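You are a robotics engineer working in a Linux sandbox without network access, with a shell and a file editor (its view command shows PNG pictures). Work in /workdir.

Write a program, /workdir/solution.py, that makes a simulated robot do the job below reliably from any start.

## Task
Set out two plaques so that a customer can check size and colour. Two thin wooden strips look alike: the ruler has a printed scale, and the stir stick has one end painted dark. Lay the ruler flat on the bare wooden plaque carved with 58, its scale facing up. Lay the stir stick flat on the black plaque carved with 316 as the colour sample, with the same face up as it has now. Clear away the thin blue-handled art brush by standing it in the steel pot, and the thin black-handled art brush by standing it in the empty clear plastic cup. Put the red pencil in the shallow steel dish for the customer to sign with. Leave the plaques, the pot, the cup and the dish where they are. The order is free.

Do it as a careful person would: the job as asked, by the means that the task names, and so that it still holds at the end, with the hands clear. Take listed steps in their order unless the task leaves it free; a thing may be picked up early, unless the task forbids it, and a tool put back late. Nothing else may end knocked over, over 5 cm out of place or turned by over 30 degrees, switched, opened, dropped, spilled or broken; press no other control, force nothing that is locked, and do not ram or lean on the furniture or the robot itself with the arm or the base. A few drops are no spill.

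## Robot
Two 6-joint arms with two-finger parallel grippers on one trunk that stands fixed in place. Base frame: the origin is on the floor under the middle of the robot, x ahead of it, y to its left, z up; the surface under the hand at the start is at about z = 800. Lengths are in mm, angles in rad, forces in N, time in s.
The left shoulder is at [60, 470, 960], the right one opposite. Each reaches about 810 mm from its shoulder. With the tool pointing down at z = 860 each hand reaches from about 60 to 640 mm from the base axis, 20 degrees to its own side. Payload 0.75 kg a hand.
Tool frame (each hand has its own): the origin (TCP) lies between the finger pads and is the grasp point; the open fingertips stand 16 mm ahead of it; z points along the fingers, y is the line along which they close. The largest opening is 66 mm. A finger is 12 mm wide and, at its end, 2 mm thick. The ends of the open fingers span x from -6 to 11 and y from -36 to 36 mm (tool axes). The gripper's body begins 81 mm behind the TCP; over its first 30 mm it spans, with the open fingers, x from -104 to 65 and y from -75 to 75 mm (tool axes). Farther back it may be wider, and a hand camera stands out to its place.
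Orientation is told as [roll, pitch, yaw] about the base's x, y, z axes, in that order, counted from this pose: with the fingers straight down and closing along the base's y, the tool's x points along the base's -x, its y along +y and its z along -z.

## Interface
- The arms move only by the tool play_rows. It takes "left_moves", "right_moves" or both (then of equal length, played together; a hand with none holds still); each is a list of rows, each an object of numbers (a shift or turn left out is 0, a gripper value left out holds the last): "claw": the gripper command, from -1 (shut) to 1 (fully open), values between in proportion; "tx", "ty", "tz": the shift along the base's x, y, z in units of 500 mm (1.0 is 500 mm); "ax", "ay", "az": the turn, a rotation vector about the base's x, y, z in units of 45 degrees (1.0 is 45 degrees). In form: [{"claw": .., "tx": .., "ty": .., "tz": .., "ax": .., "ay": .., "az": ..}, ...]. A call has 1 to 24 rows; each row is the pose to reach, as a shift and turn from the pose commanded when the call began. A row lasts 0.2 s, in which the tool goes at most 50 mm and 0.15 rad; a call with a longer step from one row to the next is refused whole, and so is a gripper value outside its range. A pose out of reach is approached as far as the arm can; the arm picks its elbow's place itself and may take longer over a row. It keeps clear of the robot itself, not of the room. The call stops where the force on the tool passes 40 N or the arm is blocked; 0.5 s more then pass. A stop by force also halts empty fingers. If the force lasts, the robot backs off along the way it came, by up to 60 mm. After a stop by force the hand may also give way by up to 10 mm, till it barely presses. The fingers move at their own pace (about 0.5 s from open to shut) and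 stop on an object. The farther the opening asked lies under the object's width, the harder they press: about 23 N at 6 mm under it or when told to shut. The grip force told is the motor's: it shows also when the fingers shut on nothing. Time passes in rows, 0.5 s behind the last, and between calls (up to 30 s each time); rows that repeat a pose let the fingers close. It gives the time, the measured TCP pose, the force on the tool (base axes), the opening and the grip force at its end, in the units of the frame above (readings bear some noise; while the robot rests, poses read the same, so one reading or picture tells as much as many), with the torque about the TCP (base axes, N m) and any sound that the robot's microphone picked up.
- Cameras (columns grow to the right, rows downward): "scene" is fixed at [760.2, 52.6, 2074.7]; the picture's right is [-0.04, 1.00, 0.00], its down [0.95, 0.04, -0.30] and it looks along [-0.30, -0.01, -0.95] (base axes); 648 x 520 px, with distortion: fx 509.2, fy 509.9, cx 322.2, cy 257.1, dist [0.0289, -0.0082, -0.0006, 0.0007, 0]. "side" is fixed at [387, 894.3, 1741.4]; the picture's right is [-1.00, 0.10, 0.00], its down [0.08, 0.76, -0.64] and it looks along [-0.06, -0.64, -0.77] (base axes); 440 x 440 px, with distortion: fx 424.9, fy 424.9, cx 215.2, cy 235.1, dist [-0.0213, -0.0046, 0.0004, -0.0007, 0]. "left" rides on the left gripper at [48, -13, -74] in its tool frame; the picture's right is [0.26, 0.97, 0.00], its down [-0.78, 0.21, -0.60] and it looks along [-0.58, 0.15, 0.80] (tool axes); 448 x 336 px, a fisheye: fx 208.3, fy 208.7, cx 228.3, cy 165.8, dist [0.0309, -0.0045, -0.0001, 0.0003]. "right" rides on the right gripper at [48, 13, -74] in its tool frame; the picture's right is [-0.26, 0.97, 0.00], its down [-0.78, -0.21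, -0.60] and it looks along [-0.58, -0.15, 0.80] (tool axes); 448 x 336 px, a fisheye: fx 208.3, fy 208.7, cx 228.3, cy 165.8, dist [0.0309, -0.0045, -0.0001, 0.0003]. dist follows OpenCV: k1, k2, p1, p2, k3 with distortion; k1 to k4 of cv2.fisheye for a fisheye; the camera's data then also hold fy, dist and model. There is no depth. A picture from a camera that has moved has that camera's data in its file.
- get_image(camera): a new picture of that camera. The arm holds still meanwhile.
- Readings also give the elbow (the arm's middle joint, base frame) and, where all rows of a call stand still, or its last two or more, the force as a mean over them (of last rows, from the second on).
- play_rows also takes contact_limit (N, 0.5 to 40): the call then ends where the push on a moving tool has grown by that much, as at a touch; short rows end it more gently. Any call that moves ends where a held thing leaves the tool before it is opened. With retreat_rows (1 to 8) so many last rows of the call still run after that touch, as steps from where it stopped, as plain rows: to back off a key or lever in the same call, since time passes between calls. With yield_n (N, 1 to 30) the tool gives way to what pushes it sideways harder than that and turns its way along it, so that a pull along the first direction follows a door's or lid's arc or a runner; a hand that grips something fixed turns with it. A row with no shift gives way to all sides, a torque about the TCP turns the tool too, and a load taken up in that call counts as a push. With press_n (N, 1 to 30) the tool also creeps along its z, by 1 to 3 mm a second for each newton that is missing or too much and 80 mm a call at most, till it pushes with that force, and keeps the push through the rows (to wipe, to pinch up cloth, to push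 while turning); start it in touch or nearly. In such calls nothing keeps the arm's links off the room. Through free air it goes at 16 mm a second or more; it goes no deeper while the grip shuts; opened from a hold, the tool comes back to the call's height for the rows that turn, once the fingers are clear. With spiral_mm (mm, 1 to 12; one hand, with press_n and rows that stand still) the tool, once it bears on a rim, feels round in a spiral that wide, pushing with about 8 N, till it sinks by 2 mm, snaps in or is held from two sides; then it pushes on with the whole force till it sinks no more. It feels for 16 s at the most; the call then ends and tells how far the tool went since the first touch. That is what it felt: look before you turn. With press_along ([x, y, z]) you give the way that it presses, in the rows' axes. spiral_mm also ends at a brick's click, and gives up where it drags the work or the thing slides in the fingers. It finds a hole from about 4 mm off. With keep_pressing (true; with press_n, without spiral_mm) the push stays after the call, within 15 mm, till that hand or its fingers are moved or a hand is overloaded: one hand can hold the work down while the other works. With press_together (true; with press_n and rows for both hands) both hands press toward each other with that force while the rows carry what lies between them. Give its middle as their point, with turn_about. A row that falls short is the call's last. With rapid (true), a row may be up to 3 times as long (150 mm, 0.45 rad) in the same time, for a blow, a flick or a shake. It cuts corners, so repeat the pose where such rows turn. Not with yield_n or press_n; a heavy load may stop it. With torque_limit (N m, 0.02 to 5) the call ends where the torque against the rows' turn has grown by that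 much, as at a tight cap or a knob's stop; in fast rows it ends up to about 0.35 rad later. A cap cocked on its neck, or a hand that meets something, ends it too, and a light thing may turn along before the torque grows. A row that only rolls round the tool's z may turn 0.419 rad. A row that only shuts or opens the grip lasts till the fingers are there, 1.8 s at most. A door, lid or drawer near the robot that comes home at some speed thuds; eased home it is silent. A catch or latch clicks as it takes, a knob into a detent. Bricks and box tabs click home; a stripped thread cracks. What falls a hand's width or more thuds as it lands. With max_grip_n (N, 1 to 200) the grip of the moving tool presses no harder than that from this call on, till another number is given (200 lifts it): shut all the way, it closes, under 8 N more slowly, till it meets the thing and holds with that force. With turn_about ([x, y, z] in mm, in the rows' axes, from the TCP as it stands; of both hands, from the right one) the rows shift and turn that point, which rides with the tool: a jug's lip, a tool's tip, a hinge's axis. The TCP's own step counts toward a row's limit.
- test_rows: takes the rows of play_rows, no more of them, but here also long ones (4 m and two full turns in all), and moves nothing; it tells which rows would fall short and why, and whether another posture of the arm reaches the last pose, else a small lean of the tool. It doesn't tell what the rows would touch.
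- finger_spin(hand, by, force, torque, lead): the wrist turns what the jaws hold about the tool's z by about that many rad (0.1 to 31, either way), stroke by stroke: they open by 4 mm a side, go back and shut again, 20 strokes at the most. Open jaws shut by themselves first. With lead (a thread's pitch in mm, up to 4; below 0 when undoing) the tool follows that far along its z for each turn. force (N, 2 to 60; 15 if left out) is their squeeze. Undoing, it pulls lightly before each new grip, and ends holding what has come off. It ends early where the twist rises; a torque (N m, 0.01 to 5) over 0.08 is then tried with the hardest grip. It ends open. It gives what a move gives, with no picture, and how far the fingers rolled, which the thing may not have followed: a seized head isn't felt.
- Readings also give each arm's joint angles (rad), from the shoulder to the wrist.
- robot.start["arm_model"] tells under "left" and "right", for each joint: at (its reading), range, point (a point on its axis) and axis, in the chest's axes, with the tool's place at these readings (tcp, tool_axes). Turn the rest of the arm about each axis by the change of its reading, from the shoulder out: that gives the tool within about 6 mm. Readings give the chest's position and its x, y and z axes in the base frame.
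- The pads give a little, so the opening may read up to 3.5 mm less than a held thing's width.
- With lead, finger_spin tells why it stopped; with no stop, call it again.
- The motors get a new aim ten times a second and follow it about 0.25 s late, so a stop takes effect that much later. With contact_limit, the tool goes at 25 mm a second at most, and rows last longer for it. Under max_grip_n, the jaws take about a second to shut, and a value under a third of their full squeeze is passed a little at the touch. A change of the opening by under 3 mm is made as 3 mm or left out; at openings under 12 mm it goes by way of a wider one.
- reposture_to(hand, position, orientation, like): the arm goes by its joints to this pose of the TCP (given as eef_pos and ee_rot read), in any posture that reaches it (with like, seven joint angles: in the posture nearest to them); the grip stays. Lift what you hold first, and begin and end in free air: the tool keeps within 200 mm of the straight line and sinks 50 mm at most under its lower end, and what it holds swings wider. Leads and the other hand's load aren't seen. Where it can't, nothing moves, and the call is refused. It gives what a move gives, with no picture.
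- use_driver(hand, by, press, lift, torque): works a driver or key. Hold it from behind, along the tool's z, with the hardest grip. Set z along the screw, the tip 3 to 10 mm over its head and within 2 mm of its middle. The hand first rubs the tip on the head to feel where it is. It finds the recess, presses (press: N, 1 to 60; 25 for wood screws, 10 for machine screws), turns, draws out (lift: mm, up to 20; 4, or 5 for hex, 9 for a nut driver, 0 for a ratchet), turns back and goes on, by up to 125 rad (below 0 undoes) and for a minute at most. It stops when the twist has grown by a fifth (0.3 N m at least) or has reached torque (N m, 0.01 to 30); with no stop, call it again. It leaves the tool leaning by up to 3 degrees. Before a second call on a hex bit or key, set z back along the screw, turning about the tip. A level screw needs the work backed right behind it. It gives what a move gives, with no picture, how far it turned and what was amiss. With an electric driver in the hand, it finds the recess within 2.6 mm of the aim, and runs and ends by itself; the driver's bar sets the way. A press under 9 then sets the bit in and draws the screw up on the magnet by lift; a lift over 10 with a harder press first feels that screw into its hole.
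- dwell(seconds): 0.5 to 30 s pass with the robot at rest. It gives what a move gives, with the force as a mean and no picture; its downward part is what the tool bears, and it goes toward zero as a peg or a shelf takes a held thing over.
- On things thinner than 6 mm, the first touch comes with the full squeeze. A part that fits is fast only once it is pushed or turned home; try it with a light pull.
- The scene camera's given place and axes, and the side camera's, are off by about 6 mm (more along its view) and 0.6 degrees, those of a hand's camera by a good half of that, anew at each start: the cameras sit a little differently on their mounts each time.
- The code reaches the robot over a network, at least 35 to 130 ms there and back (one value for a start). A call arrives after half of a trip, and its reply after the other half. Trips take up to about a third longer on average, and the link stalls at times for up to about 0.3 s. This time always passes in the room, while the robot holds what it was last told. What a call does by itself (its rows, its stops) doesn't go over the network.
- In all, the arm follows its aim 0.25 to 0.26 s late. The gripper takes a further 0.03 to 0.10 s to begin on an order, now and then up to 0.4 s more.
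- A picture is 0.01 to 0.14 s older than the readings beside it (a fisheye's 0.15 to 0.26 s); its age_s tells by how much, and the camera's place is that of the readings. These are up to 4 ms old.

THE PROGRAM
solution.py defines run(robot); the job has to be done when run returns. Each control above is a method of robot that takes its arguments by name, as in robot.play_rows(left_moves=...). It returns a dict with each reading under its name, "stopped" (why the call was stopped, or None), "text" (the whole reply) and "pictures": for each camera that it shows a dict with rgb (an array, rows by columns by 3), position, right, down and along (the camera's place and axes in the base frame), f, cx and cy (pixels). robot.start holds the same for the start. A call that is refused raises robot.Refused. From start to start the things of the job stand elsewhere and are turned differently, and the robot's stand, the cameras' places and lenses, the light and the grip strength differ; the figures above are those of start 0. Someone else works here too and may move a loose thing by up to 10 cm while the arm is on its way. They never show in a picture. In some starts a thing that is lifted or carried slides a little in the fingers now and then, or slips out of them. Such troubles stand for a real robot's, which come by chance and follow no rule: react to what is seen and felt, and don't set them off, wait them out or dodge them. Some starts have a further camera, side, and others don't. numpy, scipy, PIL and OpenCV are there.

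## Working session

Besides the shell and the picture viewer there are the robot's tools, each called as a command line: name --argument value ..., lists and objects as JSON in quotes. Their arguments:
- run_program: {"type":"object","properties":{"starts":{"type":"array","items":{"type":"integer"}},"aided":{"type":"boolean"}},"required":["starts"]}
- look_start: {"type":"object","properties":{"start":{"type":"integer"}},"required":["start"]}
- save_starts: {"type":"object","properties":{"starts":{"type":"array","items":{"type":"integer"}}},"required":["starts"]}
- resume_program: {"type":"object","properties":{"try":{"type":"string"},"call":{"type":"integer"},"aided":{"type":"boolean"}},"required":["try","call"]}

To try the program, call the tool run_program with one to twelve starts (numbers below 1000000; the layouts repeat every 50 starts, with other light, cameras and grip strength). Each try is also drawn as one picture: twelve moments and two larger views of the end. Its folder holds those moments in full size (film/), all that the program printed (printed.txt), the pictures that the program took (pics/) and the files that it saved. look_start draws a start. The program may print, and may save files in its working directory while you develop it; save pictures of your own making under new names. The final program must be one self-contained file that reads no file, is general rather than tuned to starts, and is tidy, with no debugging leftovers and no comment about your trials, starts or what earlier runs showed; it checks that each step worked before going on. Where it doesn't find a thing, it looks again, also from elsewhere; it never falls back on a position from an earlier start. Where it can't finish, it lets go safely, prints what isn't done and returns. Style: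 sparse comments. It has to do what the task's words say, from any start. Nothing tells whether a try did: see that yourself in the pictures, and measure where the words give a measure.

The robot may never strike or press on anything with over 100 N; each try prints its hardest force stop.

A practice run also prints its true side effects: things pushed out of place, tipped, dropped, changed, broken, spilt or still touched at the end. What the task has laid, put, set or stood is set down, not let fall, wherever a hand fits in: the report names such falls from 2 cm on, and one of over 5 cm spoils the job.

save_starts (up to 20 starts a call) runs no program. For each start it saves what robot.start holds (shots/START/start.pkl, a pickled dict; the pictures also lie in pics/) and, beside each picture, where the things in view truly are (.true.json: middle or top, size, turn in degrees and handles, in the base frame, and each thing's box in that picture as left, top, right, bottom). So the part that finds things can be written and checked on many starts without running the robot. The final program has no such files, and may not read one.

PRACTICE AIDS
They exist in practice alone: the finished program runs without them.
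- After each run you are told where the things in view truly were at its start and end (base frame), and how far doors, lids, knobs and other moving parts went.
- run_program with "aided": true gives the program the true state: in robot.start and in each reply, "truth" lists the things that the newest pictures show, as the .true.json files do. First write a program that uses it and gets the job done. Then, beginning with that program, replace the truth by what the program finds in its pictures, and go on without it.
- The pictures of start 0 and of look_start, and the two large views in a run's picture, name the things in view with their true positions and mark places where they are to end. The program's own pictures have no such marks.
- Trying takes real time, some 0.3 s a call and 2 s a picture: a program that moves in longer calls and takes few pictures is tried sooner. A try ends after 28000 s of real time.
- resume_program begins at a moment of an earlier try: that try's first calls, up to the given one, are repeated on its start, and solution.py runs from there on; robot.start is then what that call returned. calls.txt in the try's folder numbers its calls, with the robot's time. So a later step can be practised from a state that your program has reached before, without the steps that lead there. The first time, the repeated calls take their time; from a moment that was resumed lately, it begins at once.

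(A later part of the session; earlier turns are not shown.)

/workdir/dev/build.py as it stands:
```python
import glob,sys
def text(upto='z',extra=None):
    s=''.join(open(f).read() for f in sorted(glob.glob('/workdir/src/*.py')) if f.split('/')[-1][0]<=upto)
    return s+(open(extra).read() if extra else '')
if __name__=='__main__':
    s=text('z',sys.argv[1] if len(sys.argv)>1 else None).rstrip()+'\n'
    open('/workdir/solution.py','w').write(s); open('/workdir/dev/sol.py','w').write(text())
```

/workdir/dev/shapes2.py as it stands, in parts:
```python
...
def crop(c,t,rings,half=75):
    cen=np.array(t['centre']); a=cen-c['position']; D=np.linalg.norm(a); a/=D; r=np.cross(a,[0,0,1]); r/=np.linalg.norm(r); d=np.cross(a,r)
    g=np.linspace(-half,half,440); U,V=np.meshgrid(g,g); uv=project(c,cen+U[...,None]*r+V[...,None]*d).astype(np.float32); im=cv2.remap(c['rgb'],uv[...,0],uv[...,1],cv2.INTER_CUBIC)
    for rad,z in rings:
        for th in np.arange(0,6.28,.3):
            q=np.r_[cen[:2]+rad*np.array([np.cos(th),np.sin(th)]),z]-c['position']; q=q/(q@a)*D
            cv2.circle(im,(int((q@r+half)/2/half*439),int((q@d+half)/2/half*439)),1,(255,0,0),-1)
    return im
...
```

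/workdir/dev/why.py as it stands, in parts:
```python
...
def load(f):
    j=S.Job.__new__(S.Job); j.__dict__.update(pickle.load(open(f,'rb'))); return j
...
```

View /workdir/view/ends.png

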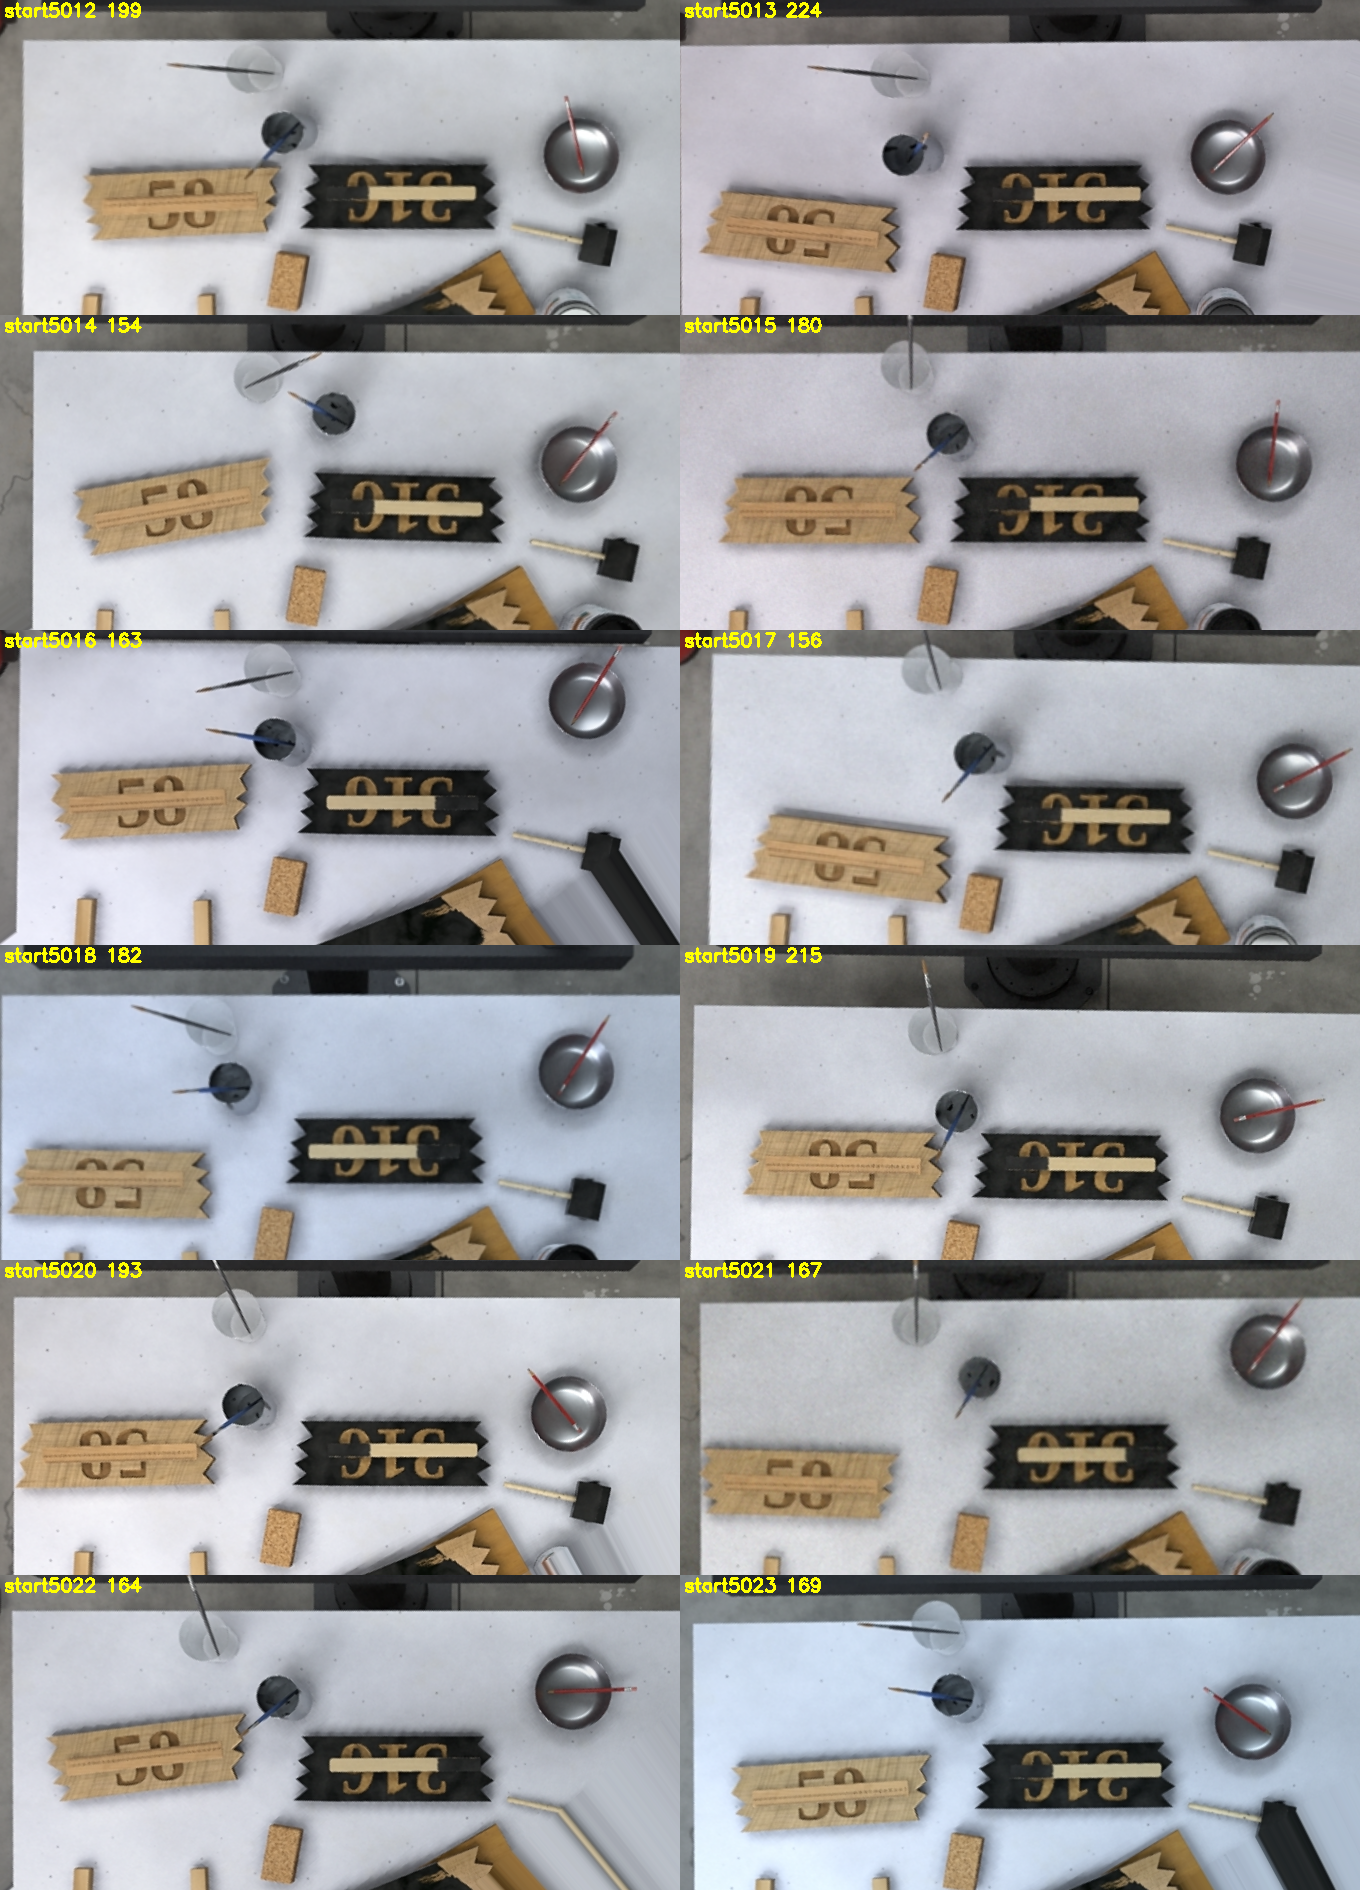

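run_program --starts '[3000,5024,5025,5026,5027,5028,5029,5030,5031,5032,5033,5034]'

```text
start 3000: the program ran to its end; ended at 198 s after 129 calls; force stops 0; side effects: none; picture: runs/058_start3000/film.png
truly, at the start (base frame, mm): ruler middle [437.0, -365.0, 801.0], turned -98.0 degrees; bare plaque middle [672.0, -346.0, 809.0], turned -94.0 degrees; stir stick middle [470.0, 190.0, 802.0], turned -90.0 degrees; black plaque middle [610.0, 160.0, 809.0], turned -90.0 degrees; art brush middle [410.0, 179.0, 805.0], turned 110.0 degrees; brush pot middle [466.0, -4.0, 852.0], turned 87.0 degrees; art brush middle [333.0, -352.0, 805.0], turned -101.0 degrees; mixing cup middle [348.0, -134.0, 843.0], turned -67.0 degrees; pencil middle [320.0, 133.0, 804.0], turned 72.0 degrees; steel parts dish middle [372.0, 522.0, 820.0], turned 50.0 degrees
truly, at the end (base frame, mm): ruler middle [661.0, -351.0, 821.0], turned -94.0 degrees; bare plaque middle [672.0, -346.0, 809.0], turned -94.0 degrees; stir stick middle [601.0, 179.0, 821.0], turned -90.0 degrees; black plaque middle [610.0, 160.0, 809.0], turned -90.0 degrees; art brush middle [488.0, -19.0, 899.0], turned -30.0 degrees; brush pot middle [466.0, -4.0, 852.0], turned 87.0 degrees; art brush middle [359.0, -173.0, 890.0], turned -73.0 degrees; mixing cup middle [348.0, -134.0, 843.0], turned -67.0 degrees; pencil middle [352.0, 553.0, 833.0], turned 120.0 degrees; steel parts dish middle [372.0, 522.0, 820.0], turned 50.0 degrees
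truly, parts that move: right table drawer slides from 0 (shut) to 320 (open) mm: 0 at the start, 0 to 0 on the way, 0 at the end; middle table drawer slides from 0 (shut) to 320 (open) mm: 0 at the start, 0 to 0 on the way, 0 at the end

start 5024: the program ran to its end; ended at 284 s after 180 calls; force stops 0; side effects: none; picture: runs/058_start5024/film.png
truly, at the start (base frame, mm): ruler middle [472.0, -553.0, 801.0], turned 83.0 degrees; bare plaque middle [665.0, -428.0, 809.0], turned 81.0 degrees; stir stick middle [492.0, 59.0, 802.0], turned -82.0 degrees; black plaque middle [610.0, 61.0, 809.0], turned -90.0 degrees; art brush middle [344.0, 198.0, 805.0], turned 80.0 degrees; brush pot middle [494.0, -212.0, 852.0], turned 154.0 degrees; art brush middle [315.0, -454.0, 805.0], turned 93.0 degrees; mixing cup middle [357.0, -276.0, 843.0], turned -5.0 degrees; pencil middle [371.0, -106.0, 804.0], turned 95.0 degrees; steel parts dish middle [484.0, 435.0, 820.0], turned 93.0 degrees; wide foam brush middle [690.0, 378.0, 808.0], turned 78.0 degrees; wide foam brush head middle [708.0, 459.0, 812.0]
truly, at the end (base frame, mm): ruler middle [653.0, -433.0, 821.0], turned 81.0 degrees; bare plaque middle [665.0, -428.0, 809.0], turned 81.0 degrees; stir stick middle [601.0, 76.0, 821.0], turned -90.0 degrees; black plaque middle [609.0, 61.0, 809.0], turned -90.0 degrees; art brush middle [512.0, -231.0, 899.0], turned -46.0 degrees; brush pot middle [494.0, -212.0, 852.0], turned 154.0 degrees; art brush middle [318.0, -264.0, 891.0], turned 165.0 degrees; mixing cup middle [358.0, -276.0, 843.0], turned -5.0 degrees; pencil middle [448.0, 454.0, 834.0], turned 149.0 degrees; steel parts dish middle [484.0, 435.0, 820.0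], turned 93.0 degrees
Trying again: the ruler is not where it was.

start 5025: the program ran to its end; ended at 232 s after 150 calls; force stops 0; side effects: none; picture: runs/058_start5025/film.png
truly, at the start (base frame, mm): ruler middle [493.0, -442.0, 801.0], turned 84.0 degrees; bare plaque middle [610.0, -350.0, 809.0], turned -90.0 degrees; stir stick middle [470.0, 140.0, 802.0], turned -90.0 degrees; black plaque middle [610.0, 110.0, 809.0], turned -90.0 degrees; art brush middle [392.0, 130.0, 805.0], turned -71.0 degrees; brush pot middle [500.0, -110.0, 852.0], turned -90.0 degrees; art brush middle [316.0, -421.0, 805.0], turned 87.0 degrees; mixing cup middle [363.0, -206.0, 843.0], turned 144.0 degrees; pencil middle [351.0, -104.0, 804.0], turned 177.0 degrees; steel parts dish middle [535.0, 416.0, 820.0], turned -73.0 degrees
truly, at the end (base frame, mm): ruler middle [610.0, -348.0, 821.0], turned 90.0 degrees; bare plaque middle [610.0, -350.0, 809.0], turned -90.0 degrees; stir stick middle [600.0, 127.0, 821.0], turned -90.0 degrees; black plaque middle [610.0, 111.0, 809.0], turned -90.0 degrees; art brush middle [526.0, -116.0, 899.0], turned -13.0 degrees; brush pot middle [500.0, -110.0, 852.0], turned -90.0 degrees; art brush middle [322.0, -204.0, 891.0], turned 179.0 degrees; mixing cup middle [363.0, -206.0, 843.0], turned 144.0 degrees; pencil middle [512.0, 373.0, 837.0], turned -121.0 degrees; steel parts dish middle [535.0, 416.0, 820.0], turned -73.0 degrees
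truly, parts that move: right table drawer slides from 0 (shut) to 320 (open) mm: 0 at the start, 0 to 0 on the way, 0 at the end; middle table drawer slides from 0 (shut) to 320 (open) mm: 0 at the start, 0 to 0 on the way, 0 at the end

start 5026: the program ran to its end; ended at 236 s after 154 calls; force stops 0; side effects: none; picture: runs/058_start5026/film.png
truly, at the start (base frame, mm): ruler middle [500.0, -371.0, 801.0], turned -91.0 degrees; bare plaque middle [675.0, -394.0, 809.0], turned 100.0 degrees; stir stick middle [485.0, 129.0, 802.0], turned -103.0 degrees; black plaque middle [610.0, 111.0, 809.0], turned -90.0 degrees; art brush middle [363.0, 228.0, 805.0], turned 67.0 degrees; brush pot middle [483.0, -101.0, 852.0], turned -7.0 degrees; art brush middle [327.0, -409.0, 805.0], turned 109.0 degrees; mixing cup middle [387.0, -212.0, 843.0], turned 8.0 degrees; pencil middle [303.0, -133.0, 804.0], turned -85.0 degrees; steel parts dish middle [527.0, 445.0, 820.0], turned -33.0 degrees; right table drawer middle [511.0, -255.0, 701.0], slid to 0.0 (shut 0.0, open 320.0)
truly, at the end (base frame, mm): ruler middle [663.0, -396.0, 822.0], turned -80.0 degrees; bare plaque middle [675.0, -394.0, 809.0], turned 100.0 degrees; stir stick middle [604.0, 132.0, 821.0], turned -90.0 degrees; black plaque middle [610.0, 111.0, 809.0], turned -90.0 degrees; art brush middle [509.0, -107.0, 899.0], turned -15.0 degrees; brush pot middle [483.0, -101.0, 852.0], turned -7.0 degrees; art brush middle [349.0, -198.0, 890.0], turned 163.0 degrees; mixing cup middle [388.0, -212.0, 843.0], turned 8.0 degrees; pencil middle [491.0, 452.0, 833.0], turned -14.0 degrees; steel parts dish middle [527.0, 445.0, 820.0], turned -33.0 degrees
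truly, parts that move: right table drawer slides from 0 (shut) to 320 (open) mm: 0 at the start, 0 to 0 on the way, 0 at the end; middle table drawer slides from 0 (shut) to 320 (open) mm: 0 at the start, 0 to 0 on the way, 0 at the end

start 5027: the program ran to its end; ended at 392 s after 222 calls; force stops 0; side effects: ruler was let fall 4 cm into its place; picture: runs/058_start5027/film.png
truly, at the start (base frame, mm): ruler middle [420.0, -320.0, 801.0], turned -90.0 degrees; bare plaque middle [560.0, -300.0, 809.0], turned -90.0 degrees; stir stick middle [420.0, 190.0, 802.0], turned -90.0 degrees; black plaque middle [560.0, 160.0, 809.0], turned -90.0 degrees; art brush middle [308.0, 299.0, 805.0], turned 63.0 degrees; brush pot middle [433.0, -34.0, 852.0], turned 0.0 degrees; art brush middle [380.0, -430.0, 805.0], turned -96.0 degrees; mixing cup middle [302.0, -114.0, 843.0], turned -46.0 degrees; pencil middle [365.0, 79.0, 804.0], turned -87.0 degrees; steel parts dish middle [422.0, 554.0, 820.0], turned -147.0 degrees
truly, at the end (base frame, mm): ruler middle [575.0, -293.0, 821.0], turned -92.0 degrees; bare plaque middle [579.0, -299.0, 809.0], turned -90.0 degrees; stir stick middle [563.0, 157.0, 821.0], turned -90.0 degrees; black plaque middle [560.0, 160.0, 809.0], turned -90.0 degrees; art brush middle [433.0, -60.0, 899.0], turned -91.0 degrees; brush pot middle [433.0, -34.0, 852.0], turned 0.0 degrees; art brush middle [324.0, -149.0, 891.0], turned -62.0 degrees; mixing cup middle [302.0, -114.0, 843.0], turned -46.0 degrees; pencil middle [385.0, 571.0, 834.0], turned -30.0 degrees; steel parts dish middle [422.0, 554.0, 820.0], turned -147.0 degrees
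Trying again: the ruler is not where it was.
Trying again: the ruler slipped out of the fingers.
Trying again: the ruler slipped out of the fingers.
Trying again: the fingers did not get hold of the ruler.
Trying again: the ruler is not where it was.
Trying again: the fingers did not get hold of the ruler.
Trying again: the ruler is not where it was.
Trying again: the ruler is not where it was.
Trying again: the ruler is not where it was.
Not done: the ruler is not in its place at the bare plaque.

start 5028: the program ran to its end; ended at 223 s after 143 calls; force stops 0; side effects: none; picture: runs/058_start5028/film.png
truly, at the start (base frame, mm): ruler middle [484.0, -335.0, 801.0], turned -101.0 degrees; bare plaque middle [714.0, -341.0, 809.0], turned -87.0 degrees; stir stick middle [476.0, 201.0, 802.0], turned -92.0 degrees; black plaque middle [610.0, 160.0, 809.0], turned -90.0 degrees; art brush middle [351.0, 264.0, 805.0], turned 127.0 degrees; brush pot middle [455.0, -64.0, 852.0], turned -91.0 degrees; art brush middle [320.0, -421.0, 805.0], turned 88.0 degrees; mixing cup middle [381.0, -171.0, 843.0], turned 176.0 degrees; pencil middle [382.0, 79.0, 804.0], turned -64.0 degrees; steel parts dish middle [520.0, 559.0, 820.0], turned 49.0 degrees
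truly, at the end (base frame, mm): ruler middle [685.0, -340.0, 821.0], turned -87.0 degrees; bare plaque middle [714.0, -341.0, 809.0], turned -87.0 degrees; stir stick middle [601.0, 176.0, 821.0], turned -90.0 degrees; black plaque middle [610.0, 160.0, 809.0], turned -90.0 degrees; art brush middle [477.0, -79.0, 899.0], turned -31.0 degrees; brush pot middle [455.0, -64.0, 852.0], turned -91.0 degrees; art brush middle [341.0, -162.0, 891.0], turned 165.0 degrees; mixing cup middle [381.0, -171.0, 843.0], turned 176.0 degrees; pencil middle [490.0, 562.0, 831.0], turned -1.0 degrees; steel parts dish middle [520.0, 559.0, 820.0], turned 49.0 degrees
truly, parts that move: right table drawer slides from 0 (shut) to 320 (open) mm: 0 at the start, 0 to 0 on the way, 0 at the end; middle table drawer slides from 0 (shut) to 320 (open) mm: 0 at the start, 0 to 0 on the way, 0 at the end
Trying again: the pencil is not where it was.

start 5029: the program ran to its end; ended at 191 s after 131 calls; force stops 0; side effects: none; picture: runs/058_start5029/film.png
truly, at the start (base frame, mm): ruler middle [470.0, -320.0, 801.0], turned -90.0 degrees; bare plaque middle [614.0, -354.0, 809.0], turned 78.0 degrees; stir stick middle [470.0, 190.0, 802.0], turned -90.0 degrees; black plaque middle [596.0, 134.0, 809.0], turned 86.0 degrees; art brush middle [375.0, 351.0, 805.0], turned 76.0 degrees; brush pot middle [422.0, -24.0, 852.0], turned -166.0 degrees; art brush middle [389.0, -324.0, 805.0], turned -119.0 degrees; mixing cup middle [349.0, -146.0, 843.0], turned 175.0 degrees; pencil middle [360.0, 94.0, 804.0], turned -163.0 degrees; steel parts dish middle [524.0, 437.0, 820.0], turned 96.0 degrees
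truly, at the end (base frame, mm): ruler middle [613.0, -356.0, 821.0], turned -102.0 degrees; bare plaque middle [614.0, -354.0, 809.0], turned 78.0 degrees; stir stick middle [586.0, 155.0, 821.0], turned -94.0 degrees; black plaque middle [596.0, 135.0, 809.0], turned 86.0 degrees; art brush middle [448.0, -29.0, 899.0], turned -11.0 degrees; brush pot middle [422.0, -24.0, 852.0], turned -166.0 degrees; art brush middle [353.0, -187.0, 890.0], turned -82.0 degrees; mixing cup middle [349.0, -146.0, 843.0], turned 176.0 degrees; pencil middle [512.0, 403.0, 833.0], turned -105.0 degrees; steel parts dish middle [524.0, 437.0, 820.0], turned 96.0 degrees
truly, parts that move: right table drawer slides from 0 (shut) to 320 (open) mm: 0 at the start, 0 to 0 on the way, 0 at the end; middle table drawer slides from 0 (shut) to 320 (open) mm: 0 at the start, 0 to 0 on the way, 0 at the end

start 5030: the program ran to its end; ended at 283 s after 182 calls; force stops 0; side effects: none; picture: runs/058_start5030/film.png
truly, at the start (base frame, mm): ruler middle [453.0, -545.0, 801.0], turned -95.0 degrees; bare plaque middle [625.0, -389.0, 809.0], turned 88.0 degrees; stir stick middle [470.0, 90.0, 802.0], turned -90.0 degrees; black plaque middle [610.0, 60.0, 809.0], turned -90.0 degrees; art brush middle [363.0, 175.0, 805.0], turned 82.0 degrees; brush pot middle [461.0, -121.0, 852.0], turned -100.0 degrees; art brush middle [331.0, -525.0, 805.0], turned 105.0 degrees; mixing cup middle [340.0, -263.0, 843.0], turned 128.0 degrees; pencil middle [357.0, -82.0, 804.0], turned -88.0 degrees; steel parts dish middle [379.0, 408.0, 820.0], turned -162.0 degrees
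truly, at the end (base frame, mm): ruler middle [625.0, -385.0, 821.0], turned -92.0 degrees; bare plaque middle [625.0, -389.0, 809.0], turned 88.0 degrees; stir stick middle [593.0, 88.0, 821.0], turned -90.0 degrees; black plaque middle [610.0, 61.0, 809.0], turned -90.0 degrees; art brush middle [485.0, -132.0, 899.0], turned -28.0 degrees; brush pot middle [461.0, -121.0, 852.0], turned -100.0 degrees; art brush middle [301.0, -250.0, 890.0], turned 161.0 degrees; mixing cup middle [340.0, -263.0, 843.0], turned 128.0 degrees; pencil middle [354.0, 434.0, 833.0], turned -46.0 degrees; steel parts dish middle [379.0, 408.0, 820.0], turned -162.0 degrees
truly, parts that move: right table drawer slides from 0 (shut) to 320 (open) mm: 0 at the start, 0 to 0 on the way, 0 at the end; middle table drawer slides from 0 (shut) to 320 (open) mm: 0 at the start, 0 to 0 on the way, 0 at the end
Trying again: the pencil is not where it was.

start 5031: the program ran to its end; ended at 219 s after 146 calls; force stops 0; side effects: none; picture: runs/058_start5031/film.png
truly, at the start (base frame, mm): ruler middle [420.0, -420.0, 801.0], turned -90.0 degrees; bare plaque middle [560.0, -400.0, 809.0], turned -90.0 degrees; stir stick middle [429.0, 56.0, 802.0], turned 78.0 degrees; black plaque middle [560.0, 60.0, 809.0], turned -90.0 degrees; art brush middle [347.0, 219.0, 805.0], turned -93.0 degrees; brush pot middle [450.0, -160.0, 852.0], turned -90.0 degrees; art brush middle [309.0, -541.0, 805.0], turned 125.0 degrees; mixing cup middle [315.0, -291.0, 843.0], turned -145.0 degrees; pencil middle [314.0, -42.0, 804.0], turned 97.0 degrees; steel parts dish middle [462.0, 369.0, 820.0], turned -178.0 degrees
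truly, at the end (base frame, mm): ruler middle [560.0, -402.0, 821.0], turned -91.0 degrees; bare plaque middle [560.0, -400.0, 809.0], turned -90.0 degrees; stir stick middle [550.0, 80.0, 821.0], turned 90.0 degrees; black plaque middle [560.0, 61.0, 809.0], turned -90.0 degrees; art brush middle [469.0, -178.0, 899.0], turned -44.0 degrees; brush pot middle [450.0, -160.0, 852.0], turned -90.0 degrees; art brush middle [276.0, -279.0, 890.0], turned 164.0 degrees; mixing cup middle [316.0, -291.0, 843.0], turned -145.0 degrees; pencil middle [429.0, 387.0, 834.0], turned 151.0 degrees; steel parts dish middle [462.0, 369.0, 820.0], turned -178.0 degrees

start 5032: the program ran to its end; ended at 379 s after 228 calls; force stops 0; side effects: none; picture: runs/058_start5032/film.png
truly, at the start (base frame, mm): ruler middle [457.0, -462.0, 801.0], turned -90.0 degrees; bare plaque middle [598.0, -464.0, 809.0], turned 90.0 degrees; stir stick middle [420.0, 90.0, 802.0], turned -90.0 degrees; black plaque middle [571.0, 65.0, 809.0], turned -91.0 degrees; art brush middle [307.0, 231.0, 805.0], turned 53.0 degrees; brush pot middle [434.0, -131.0, 852.0], turned 63.0 degrees; art brush middle [339.0, -528.0, 805.0], turned 99.0 degrees; mixing cup middle [286.0, -256.0, 843.0], turned -121.0 degrees; pencil middle [291.0, -91.0, 804.0], turned -120.0 degrees; steel parts dish middle [474.0, 444.0, 820.0], turned 8.0 degrees; wide foam brush middle [640.0, 378.0, 808.0], turned 78.0 degrees; wide foam brush head middle [658.0, 459.0, 812.0]; rinsing tub middle [625.0, 745.0, 847.0], turned -90.0 degrees
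truly, at the end (base frame, mm): ruler middle [599.0, -469.0, 821.0], turned -91.0 degrees; bare plaque middle [600.0, -465.0, 809.0], turned 90.0 degrees; stir stick middle [563.0, 81.0, 821.0], turned -91.0 degrees; black plaque middle [571.0, 65.0, 809.0], turned -91.0 degrees; art brush middle [455.0, -148.0, 899.0], turned -33.0 degrees; brush pot middle [434.0, -131.0, 852.0], turned 63.0 degrees; art brush middle [245.0, -257.0, 890.0], turned -178.0 degrees; mixing cup middle [286.0, -256.0, 843.0], turned -121.0 degrees; pencil middle [456.0, 479.0, 834.0], turned -60.0 degrees; steel parts dish middle [474.0, 444.0, 820.0], turned 8.0 degrees
Trying again: the ruler slipped out of the fingers.
Trying again: the ruler slipped out of the fingers.
Trying again: the ruler is not where it was.
Trying again: the ruler slipped out of the fingers.
Trying again: the ruler slipped out of the fingers.

start 5033: the program ran to its end; ended at 200 s after 135 calls; force stops 0; side effects: none; picture: runs/058_start5033/film.png
truly, at the start (base frame, mm): ruler middle [431.0, -362.0, 801.0], turned -84.0 degrees; bare plaque middle [587.0, -456.0, 809.0], turned -82.0 degrees; stir stick middle [429.0, 170.0, 802.0], turned -94.0 degrees; black plaque middle [560.0, 110.0, 809.0], turned -90.0 degrees; art brush middle [317.0, 147.0, 805.0], turned -99.0 degrees; brush pot middle [490.0, -153.0, 852.0], turned -93.0 degrees; art brush middle [334.0, -490.0, 805.0], turned 66.0 degrees; mixing cup middle [300.0, -215.0, 843.0], turned -34.0 degrees; pencil middle [309.0, -24.0, 804.0], turned -151.0 degrees; steel parts dish middle [420.0, 463.0, 820.0], turned 48.0 degrees
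truly, at the end (base frame, mm): ruler middle [586.0, -458.0, 821.0], turned -82.0 degrees; bare plaque middle [587.0, -456.0, 809.0], turned -82.0 degrees; stir stick middle [560.0, 127.0, 821.0], turned -90.0 degrees; black plaque middle [560.0, 110.0, 809.0], turned -90.0 degrees; art brush middle [516.0, -153.0, 899.0], turned 2.0 degrees; brush pot middle [490.0, -153.0, 852.0], turned -93.0 degrees; art brush middle [260.0, -215.0, 890.0], turned 178.0 degrees; mixing cup middle [301.0, -215.0, 843.0], turned -34.0 degrees; pencil middle [431.0, 500.0, 833.0], turned -106.0 degrees; steel parts dish middle [420.0, 463.0, 820.0], turned 48.0 degrees

start 5034: the program ran to its end; ended at 293 s after 184 calls; force stops 0; side effects: ruler was dropped, not set down; ruler was let fall 5 cm into its place; picture: runs/058_start5034/film.png
truly, at the start (base frame, mm): ruler middle [420.0, -370.0, 801.0], turned -90.0 degrees; bare plaque middle [632.0, -386.0, 809.0], turned 84.0 degrees; stir stick middle [387.0, 143.0, 802.0], turned -90.0 degrees; black plaque middle [560.0, 111.0, 809.0], turned -90.0 degrees; art brush middle [312.0, 224.0, 805.0], turned 108.0 degrees; brush pot middle [489.0, -161.0, 852.0], turned 178.0 degrees; art brush middle [298.0, -478.0, 805.0], turned -120.0 degrees; mixing cup middle [300.0, -211.0, 843.0], turned 137.0 degrees; pencil middle [320.0, -44.0, 804.0], turned -74.0 degrees; steel parts dish middle [392.0, 451.0, 820.0], turned -166.0 degrees
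truly, at the end (base frame, mm): ruler middle [632.0, -386.0, 822.0], turned -96.0 degrees; bare plaque middle [633.0, -386.0, 809.0], turned 84.0 degrees; stir stick middle [559.0, 130.0, 821.0], turned -90.0 degrees; black plaque middle [560.0, 111.0, 809.0], turned -90.0 degrees; art brush middle [513.0, -172.0, 899.0], turned -28.0 degrees; brush pot middle [489.0, -161.0, 852.0], turned 178.0 degrees; art brush middle [301.0, -252.0, 890.0], turned -91.0 degrees; mixing cup middle [300.0, -211.0, 843.0], turned 137.0 degrees; pencil middle [356.0, 459.0, 833.0], turned -15.0 degrees; steel parts dish middle [392.0, 451.0, 820.0], turned -166.0 degrees
truly, parts that move: kitchen scale tare button slides from 0 (shut) to 2 (open) mm: -0 at the start, -0 to -0 on the way, -0 at the end
Trying again: the ruler slipped out of the fingers.
Trying again: the ruler slipped out of the fingers.
```

```bash
cd /workdir; cat runs/058_start5034/calls.txt | awk '{printf "%s:%s:%s ", $1,$2,substr($4,1,4)}'; echo; ls runs/058_start5034/pics/*.png | xargs -n1 basename | tr '\n' ' '; cat dev/replay.py | head -60; cat dev/slips.py | head -40
```

```text
1:3.1:play 2:6.2:play 3:6.2:get_ 4:14.7:play 5:15.5:play 6:15.5:get_ 7:17.2:play 8:17.2:get_ 9:19.4:play 10:20.6:play 11:21.6:play 12:21.7:get_ 13:23.1:play 14:24.4:play 15:25.8:play 16:27.9:play 17:27.9:get_ 18:30.3:play 19:33.1:play 20:38.6:play 21:39.4:play 22:39.5:get_ 23:45.9:play 24:46.7:play 25:46.8:get_ 26:48.9:play 27:50.1:play 28:50.2:get_ 29:51.6:play 30:53.0:play 31:54.4:play 32:56.4:play 33:56.5:get_ 34:61.0:play 35:63.8:play 36:69.3:play 37:70.3:play 38:70.4:get_ 39:77.1:play 40:78.1:play 41:78.2:get_ 42:80.6:play 43:81.8:play 44:81.9:get_ 45:83.5:play 46:84.8:play 47:88.2:play 48:90.0:play 49:90.1:get_ 50:91.8:play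 51:91.9:get_ 52:92.3:get_ 53:93.8:play 54:94.8:play 55:96.0:play 56:98.4:play 57:103.9:play 58:104.9:play 59:105.0:get_ 60:111.8:play 61:112.6:play 62:112.7:get_ 63:114.4:play 64:114.5:get_ 65:116.6:play 66:117.8:play 67:117.9:get_ 68:119.3:play 69:120.7:play 70:122.1:play 71:124.1:play 72:124.2:get_ 73:126.7:play 74:126.8:get_ 75:127.1:get_ 76:128.5:play 77:129.5:play 78:130.9:play 79:133.3:play 80:138.9:play 81:139.7:play 82:139.8:get_ 83:144.3:play 84:144.3:get_ 85:146.5:play 86:147.7:play 87:147.8:get_ 88:149.1:play 89:150.5:play 90:151.9:play 91:154.1:play 92:154.2:get_ 93:157.1:play 94:162.3:play 95:162.4:get_ 96:165.1:play 97:165.2:get_ 98:165.5:get_ 99:166.9:play 100:166.9:get_ 101:167.2:get_ 102:168.4:play 103:169.4:play 104:170.8:play 105:173.0:play 106:176.1:play 107:176.2:get_ 108:183.5:play 109:184.7:play 110:184.8:get_ 111:186.9:play 112:188.1:play 113:188.2:get_ 114:189.3:play 115:190.3:play 116:191.3:play 117:191.4:get_ 118:192.8:play 119:194.2:play 120:195.6:play 121:197.4:play 122:197.4:get_ 123:200.5:play 124:205.9:play 125:210.1:play 126:213.0:play 127:213.1:get_ 128:214.4:play 129:215.4:play 130:216.8:play 131:219.2:play 132:222.1:play 133:222.2:get_ 134:225.4:play 135:225.5:get_ 136:227.6:play 137:228.8:play 138:228.9:get_ 139:230.2:play 140:231.6:play 141:232.9:play 142:235.2:play 143:235.2:get_ 144:238.2:play 145:243.1:play 146:243.1:get_ 147:244.7:play 148:244.7:get_ 149:245.1:get_ 150:247.4:play 151:247.5:get_ 152:247.8:get_ 153:249.1:play 154:250.1:play 155:251.5:play 156:253.7:play 157:257.4:play 158:257.4:get_ 159:261.6:play 160:261.7:get_ 161:263.8:play 162:265.0:play 163:265.1:get_ 164:266.4:play 165:267.8:play 166:269.3:play 167:270.7:play 168:272.5:play 169:272.6:get_ 170:275.7:play 171:279.5:play 172:279.6:get_ 173:281.3:play 174:281.4:get_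 175:281.7:get_ 176:283.8:play 177:283.9:get_ 178:284.2:get_ 179:285.6:play 180:286.6:play 181:288.0:play 182:290.0:play 183:292.5:play 184:292.6:get_ 
000_left.png 000_right.png 000_scene.png 000_side.png 004_scene.png 008_right.png 010_right.png 015_right.png 021_right.png 028_scene.png 032_right.png 035_right.png 041_right.png 048_scene.png 052_right.png 055_right.png 062_right.png 064_right.png 065_scene.png 074_scene.png 078_left.png 080_left.png 084_left.png 090_left.png 092_left.png 093_scene.png 101_scene.png 103_left.png 107_left.png 112_left.png 116_left.png 118_left.png 119_scene.png 121_left.png 122_scene.png 129_scene.png 132_left.png 136_left.png 140_left.png 146_left.png 152_left.png 159_scene.png 161_right.png 164_right.png 170_right.png 173_right.png 175_right.png 176_scene.png 178_right.png 179_scene.png 185_scene.png 187_right.png 190_right.png 197_right.png 200_right.png 202_right.png 203_scene.png 205_right.png 206_scene.png 212_scene.png """Runs the present program against recorded replies for as long as they fit (open loop)."""
import pickle,sys,os,subprocess
subprocess.run([sys.executable,'build.py','trace.py'])
import importlib.util
spec=importlib.util.spec_from_file_location('solution','/workdir/solution.py'); S=importlib.util.module_from_spec(spec); sys.modules['solution']=S; spec.loader.exec_module(S)
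st,calls,_=pickle.load(open('/workdir/runs/'+sys.argv[1]+'/calls.pkl','rb'))
class R:
    start=st; i=0
    class Refused(Exception): pass
    def __getattr__(s,n):
        def f(**k):
            m,kk,r=calls[R.i]
            if m!=n or (n=='get_image' and kk!=k): raise KeyError(f'diverged at {R.i+1}: {n} vs {m}')
            R.i+=1; return r
        return f
os.makedirs('/workdir/runs/replay',exist_ok=True); os.chdir('/workdir/runs/replay'); S.run(R())
import pickle,glob,re
n=0
for d in sorted(glob.glob('/workdir/runs/0*')):
    try: L=open(d+'/log.txt').read()
    except: continue
    if int(d.split('/')[-1][:3])<8: continue
    n+=1
    ev=re.findall(r'\[(\d+)\] SETBACK the ([a-z ]+) (slipped|has shifted)',L)
    if not ev: continue
    st,calls,_=pickle.load(open(d+'/calls.pkl','rb'))
    o=[]
    for i,name,kind in ev:
        i=int(i); tn={'blue brush':'art brush','black brush':'art brush'}.get(name,name)
        def tr(j):
            return [(x['centre'],x['tilt']) for x in calls[j][2].get('truth',[]) if x['name']==tn]
        after=next((tr(j) for j in range(min(i+2,len(calls)-1),min(i+8,len(calls))) if tr(j)),None)
        m=re.search(r'stopped in row (\d+)',calls[i-1][2]['text'])
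        h='left' if 'left_moves' in calls[i-1][1] else 'right'
        o.append((name,kind,m and m.group(1),round(calls[i-1][2].get(h+'_eef_pos',[0,0,0])[2]-816),after))
    print(d.split('/')[-1],o)
print(n)
```

View /workdir/runs/058_start5034/film.png

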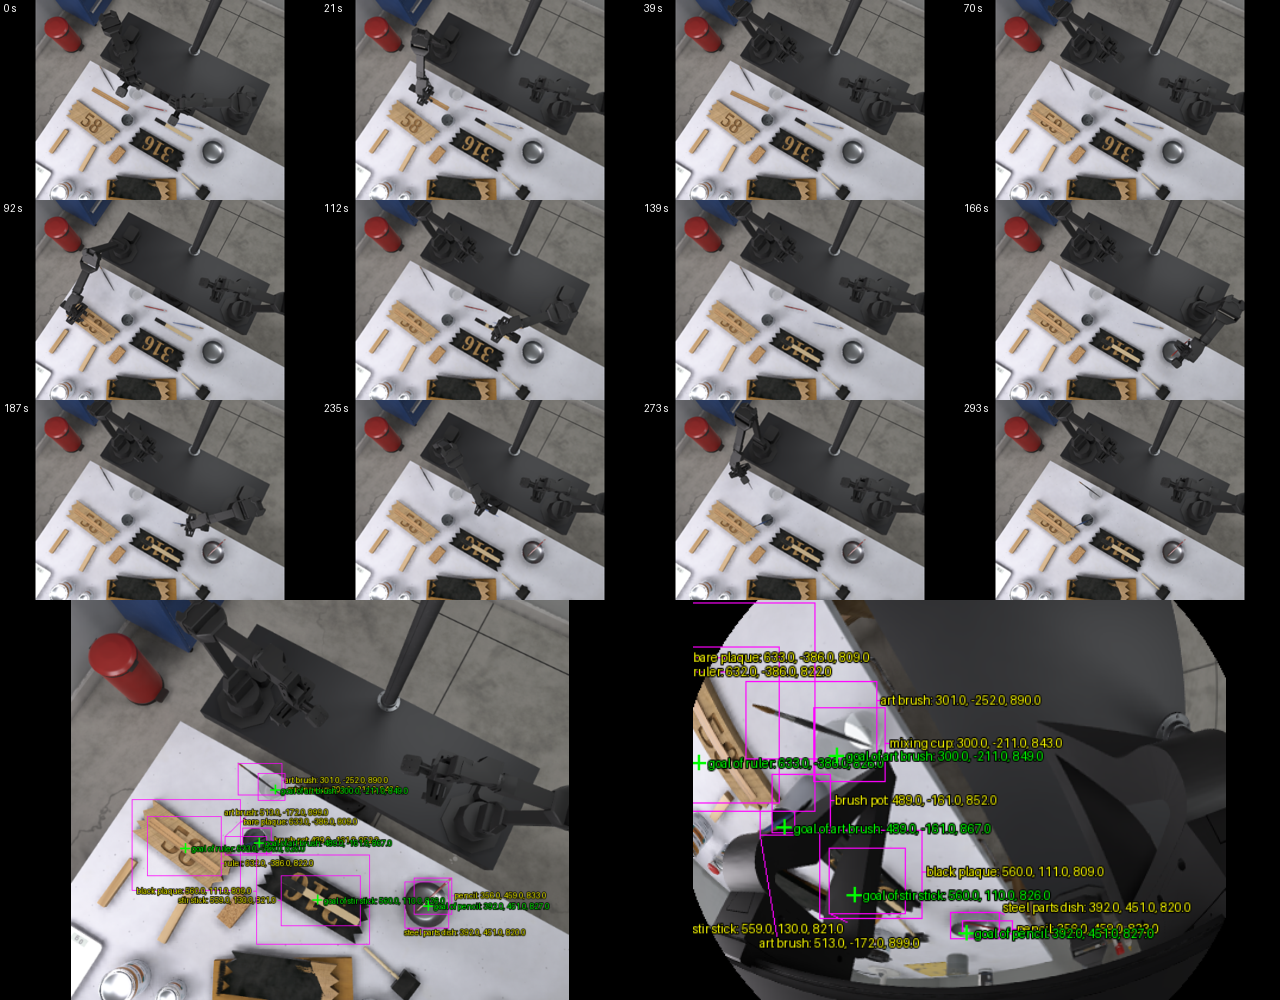

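```bash
cd /workdir; python - <<'E'
from PIL import Image, ImageDraw
import json
r='runs/058_start5034/pics/'
names=['015_right','021_right','028_scene','035_right','041_right','048_scene','052_right','055_right','062_right','064_right','065_scene','074_scene']
W=Image.new('RGB',(448*3,336*4))
for k,n in enumerate(names):
    i=Image.open(r+n+'.png').convert('RGB')
    if 'scene' in n: i=i.crop((40,130,340,355)).resize((448,336))
    ImageDraw.Draw(i).text((4,4),n,fill='yellow'); W.paste(i,((k%3)*448,(k//3)*336))
    if 'right' in n: print(n,[round(x) for x in json.load(open(r+n+'.json'))['position']])
W.save('view/s5034.png')
E
```

```text
015_right [435, -333, 904]
021_right [438, -332, 931]
035_right [450, -328, 906]
041_right [448, -329, 930]
052_right [635, -410, 1024]
055_right [657, -417, 932]
062_right [653, -418, 936]
064_right [630, -409, 961]
```

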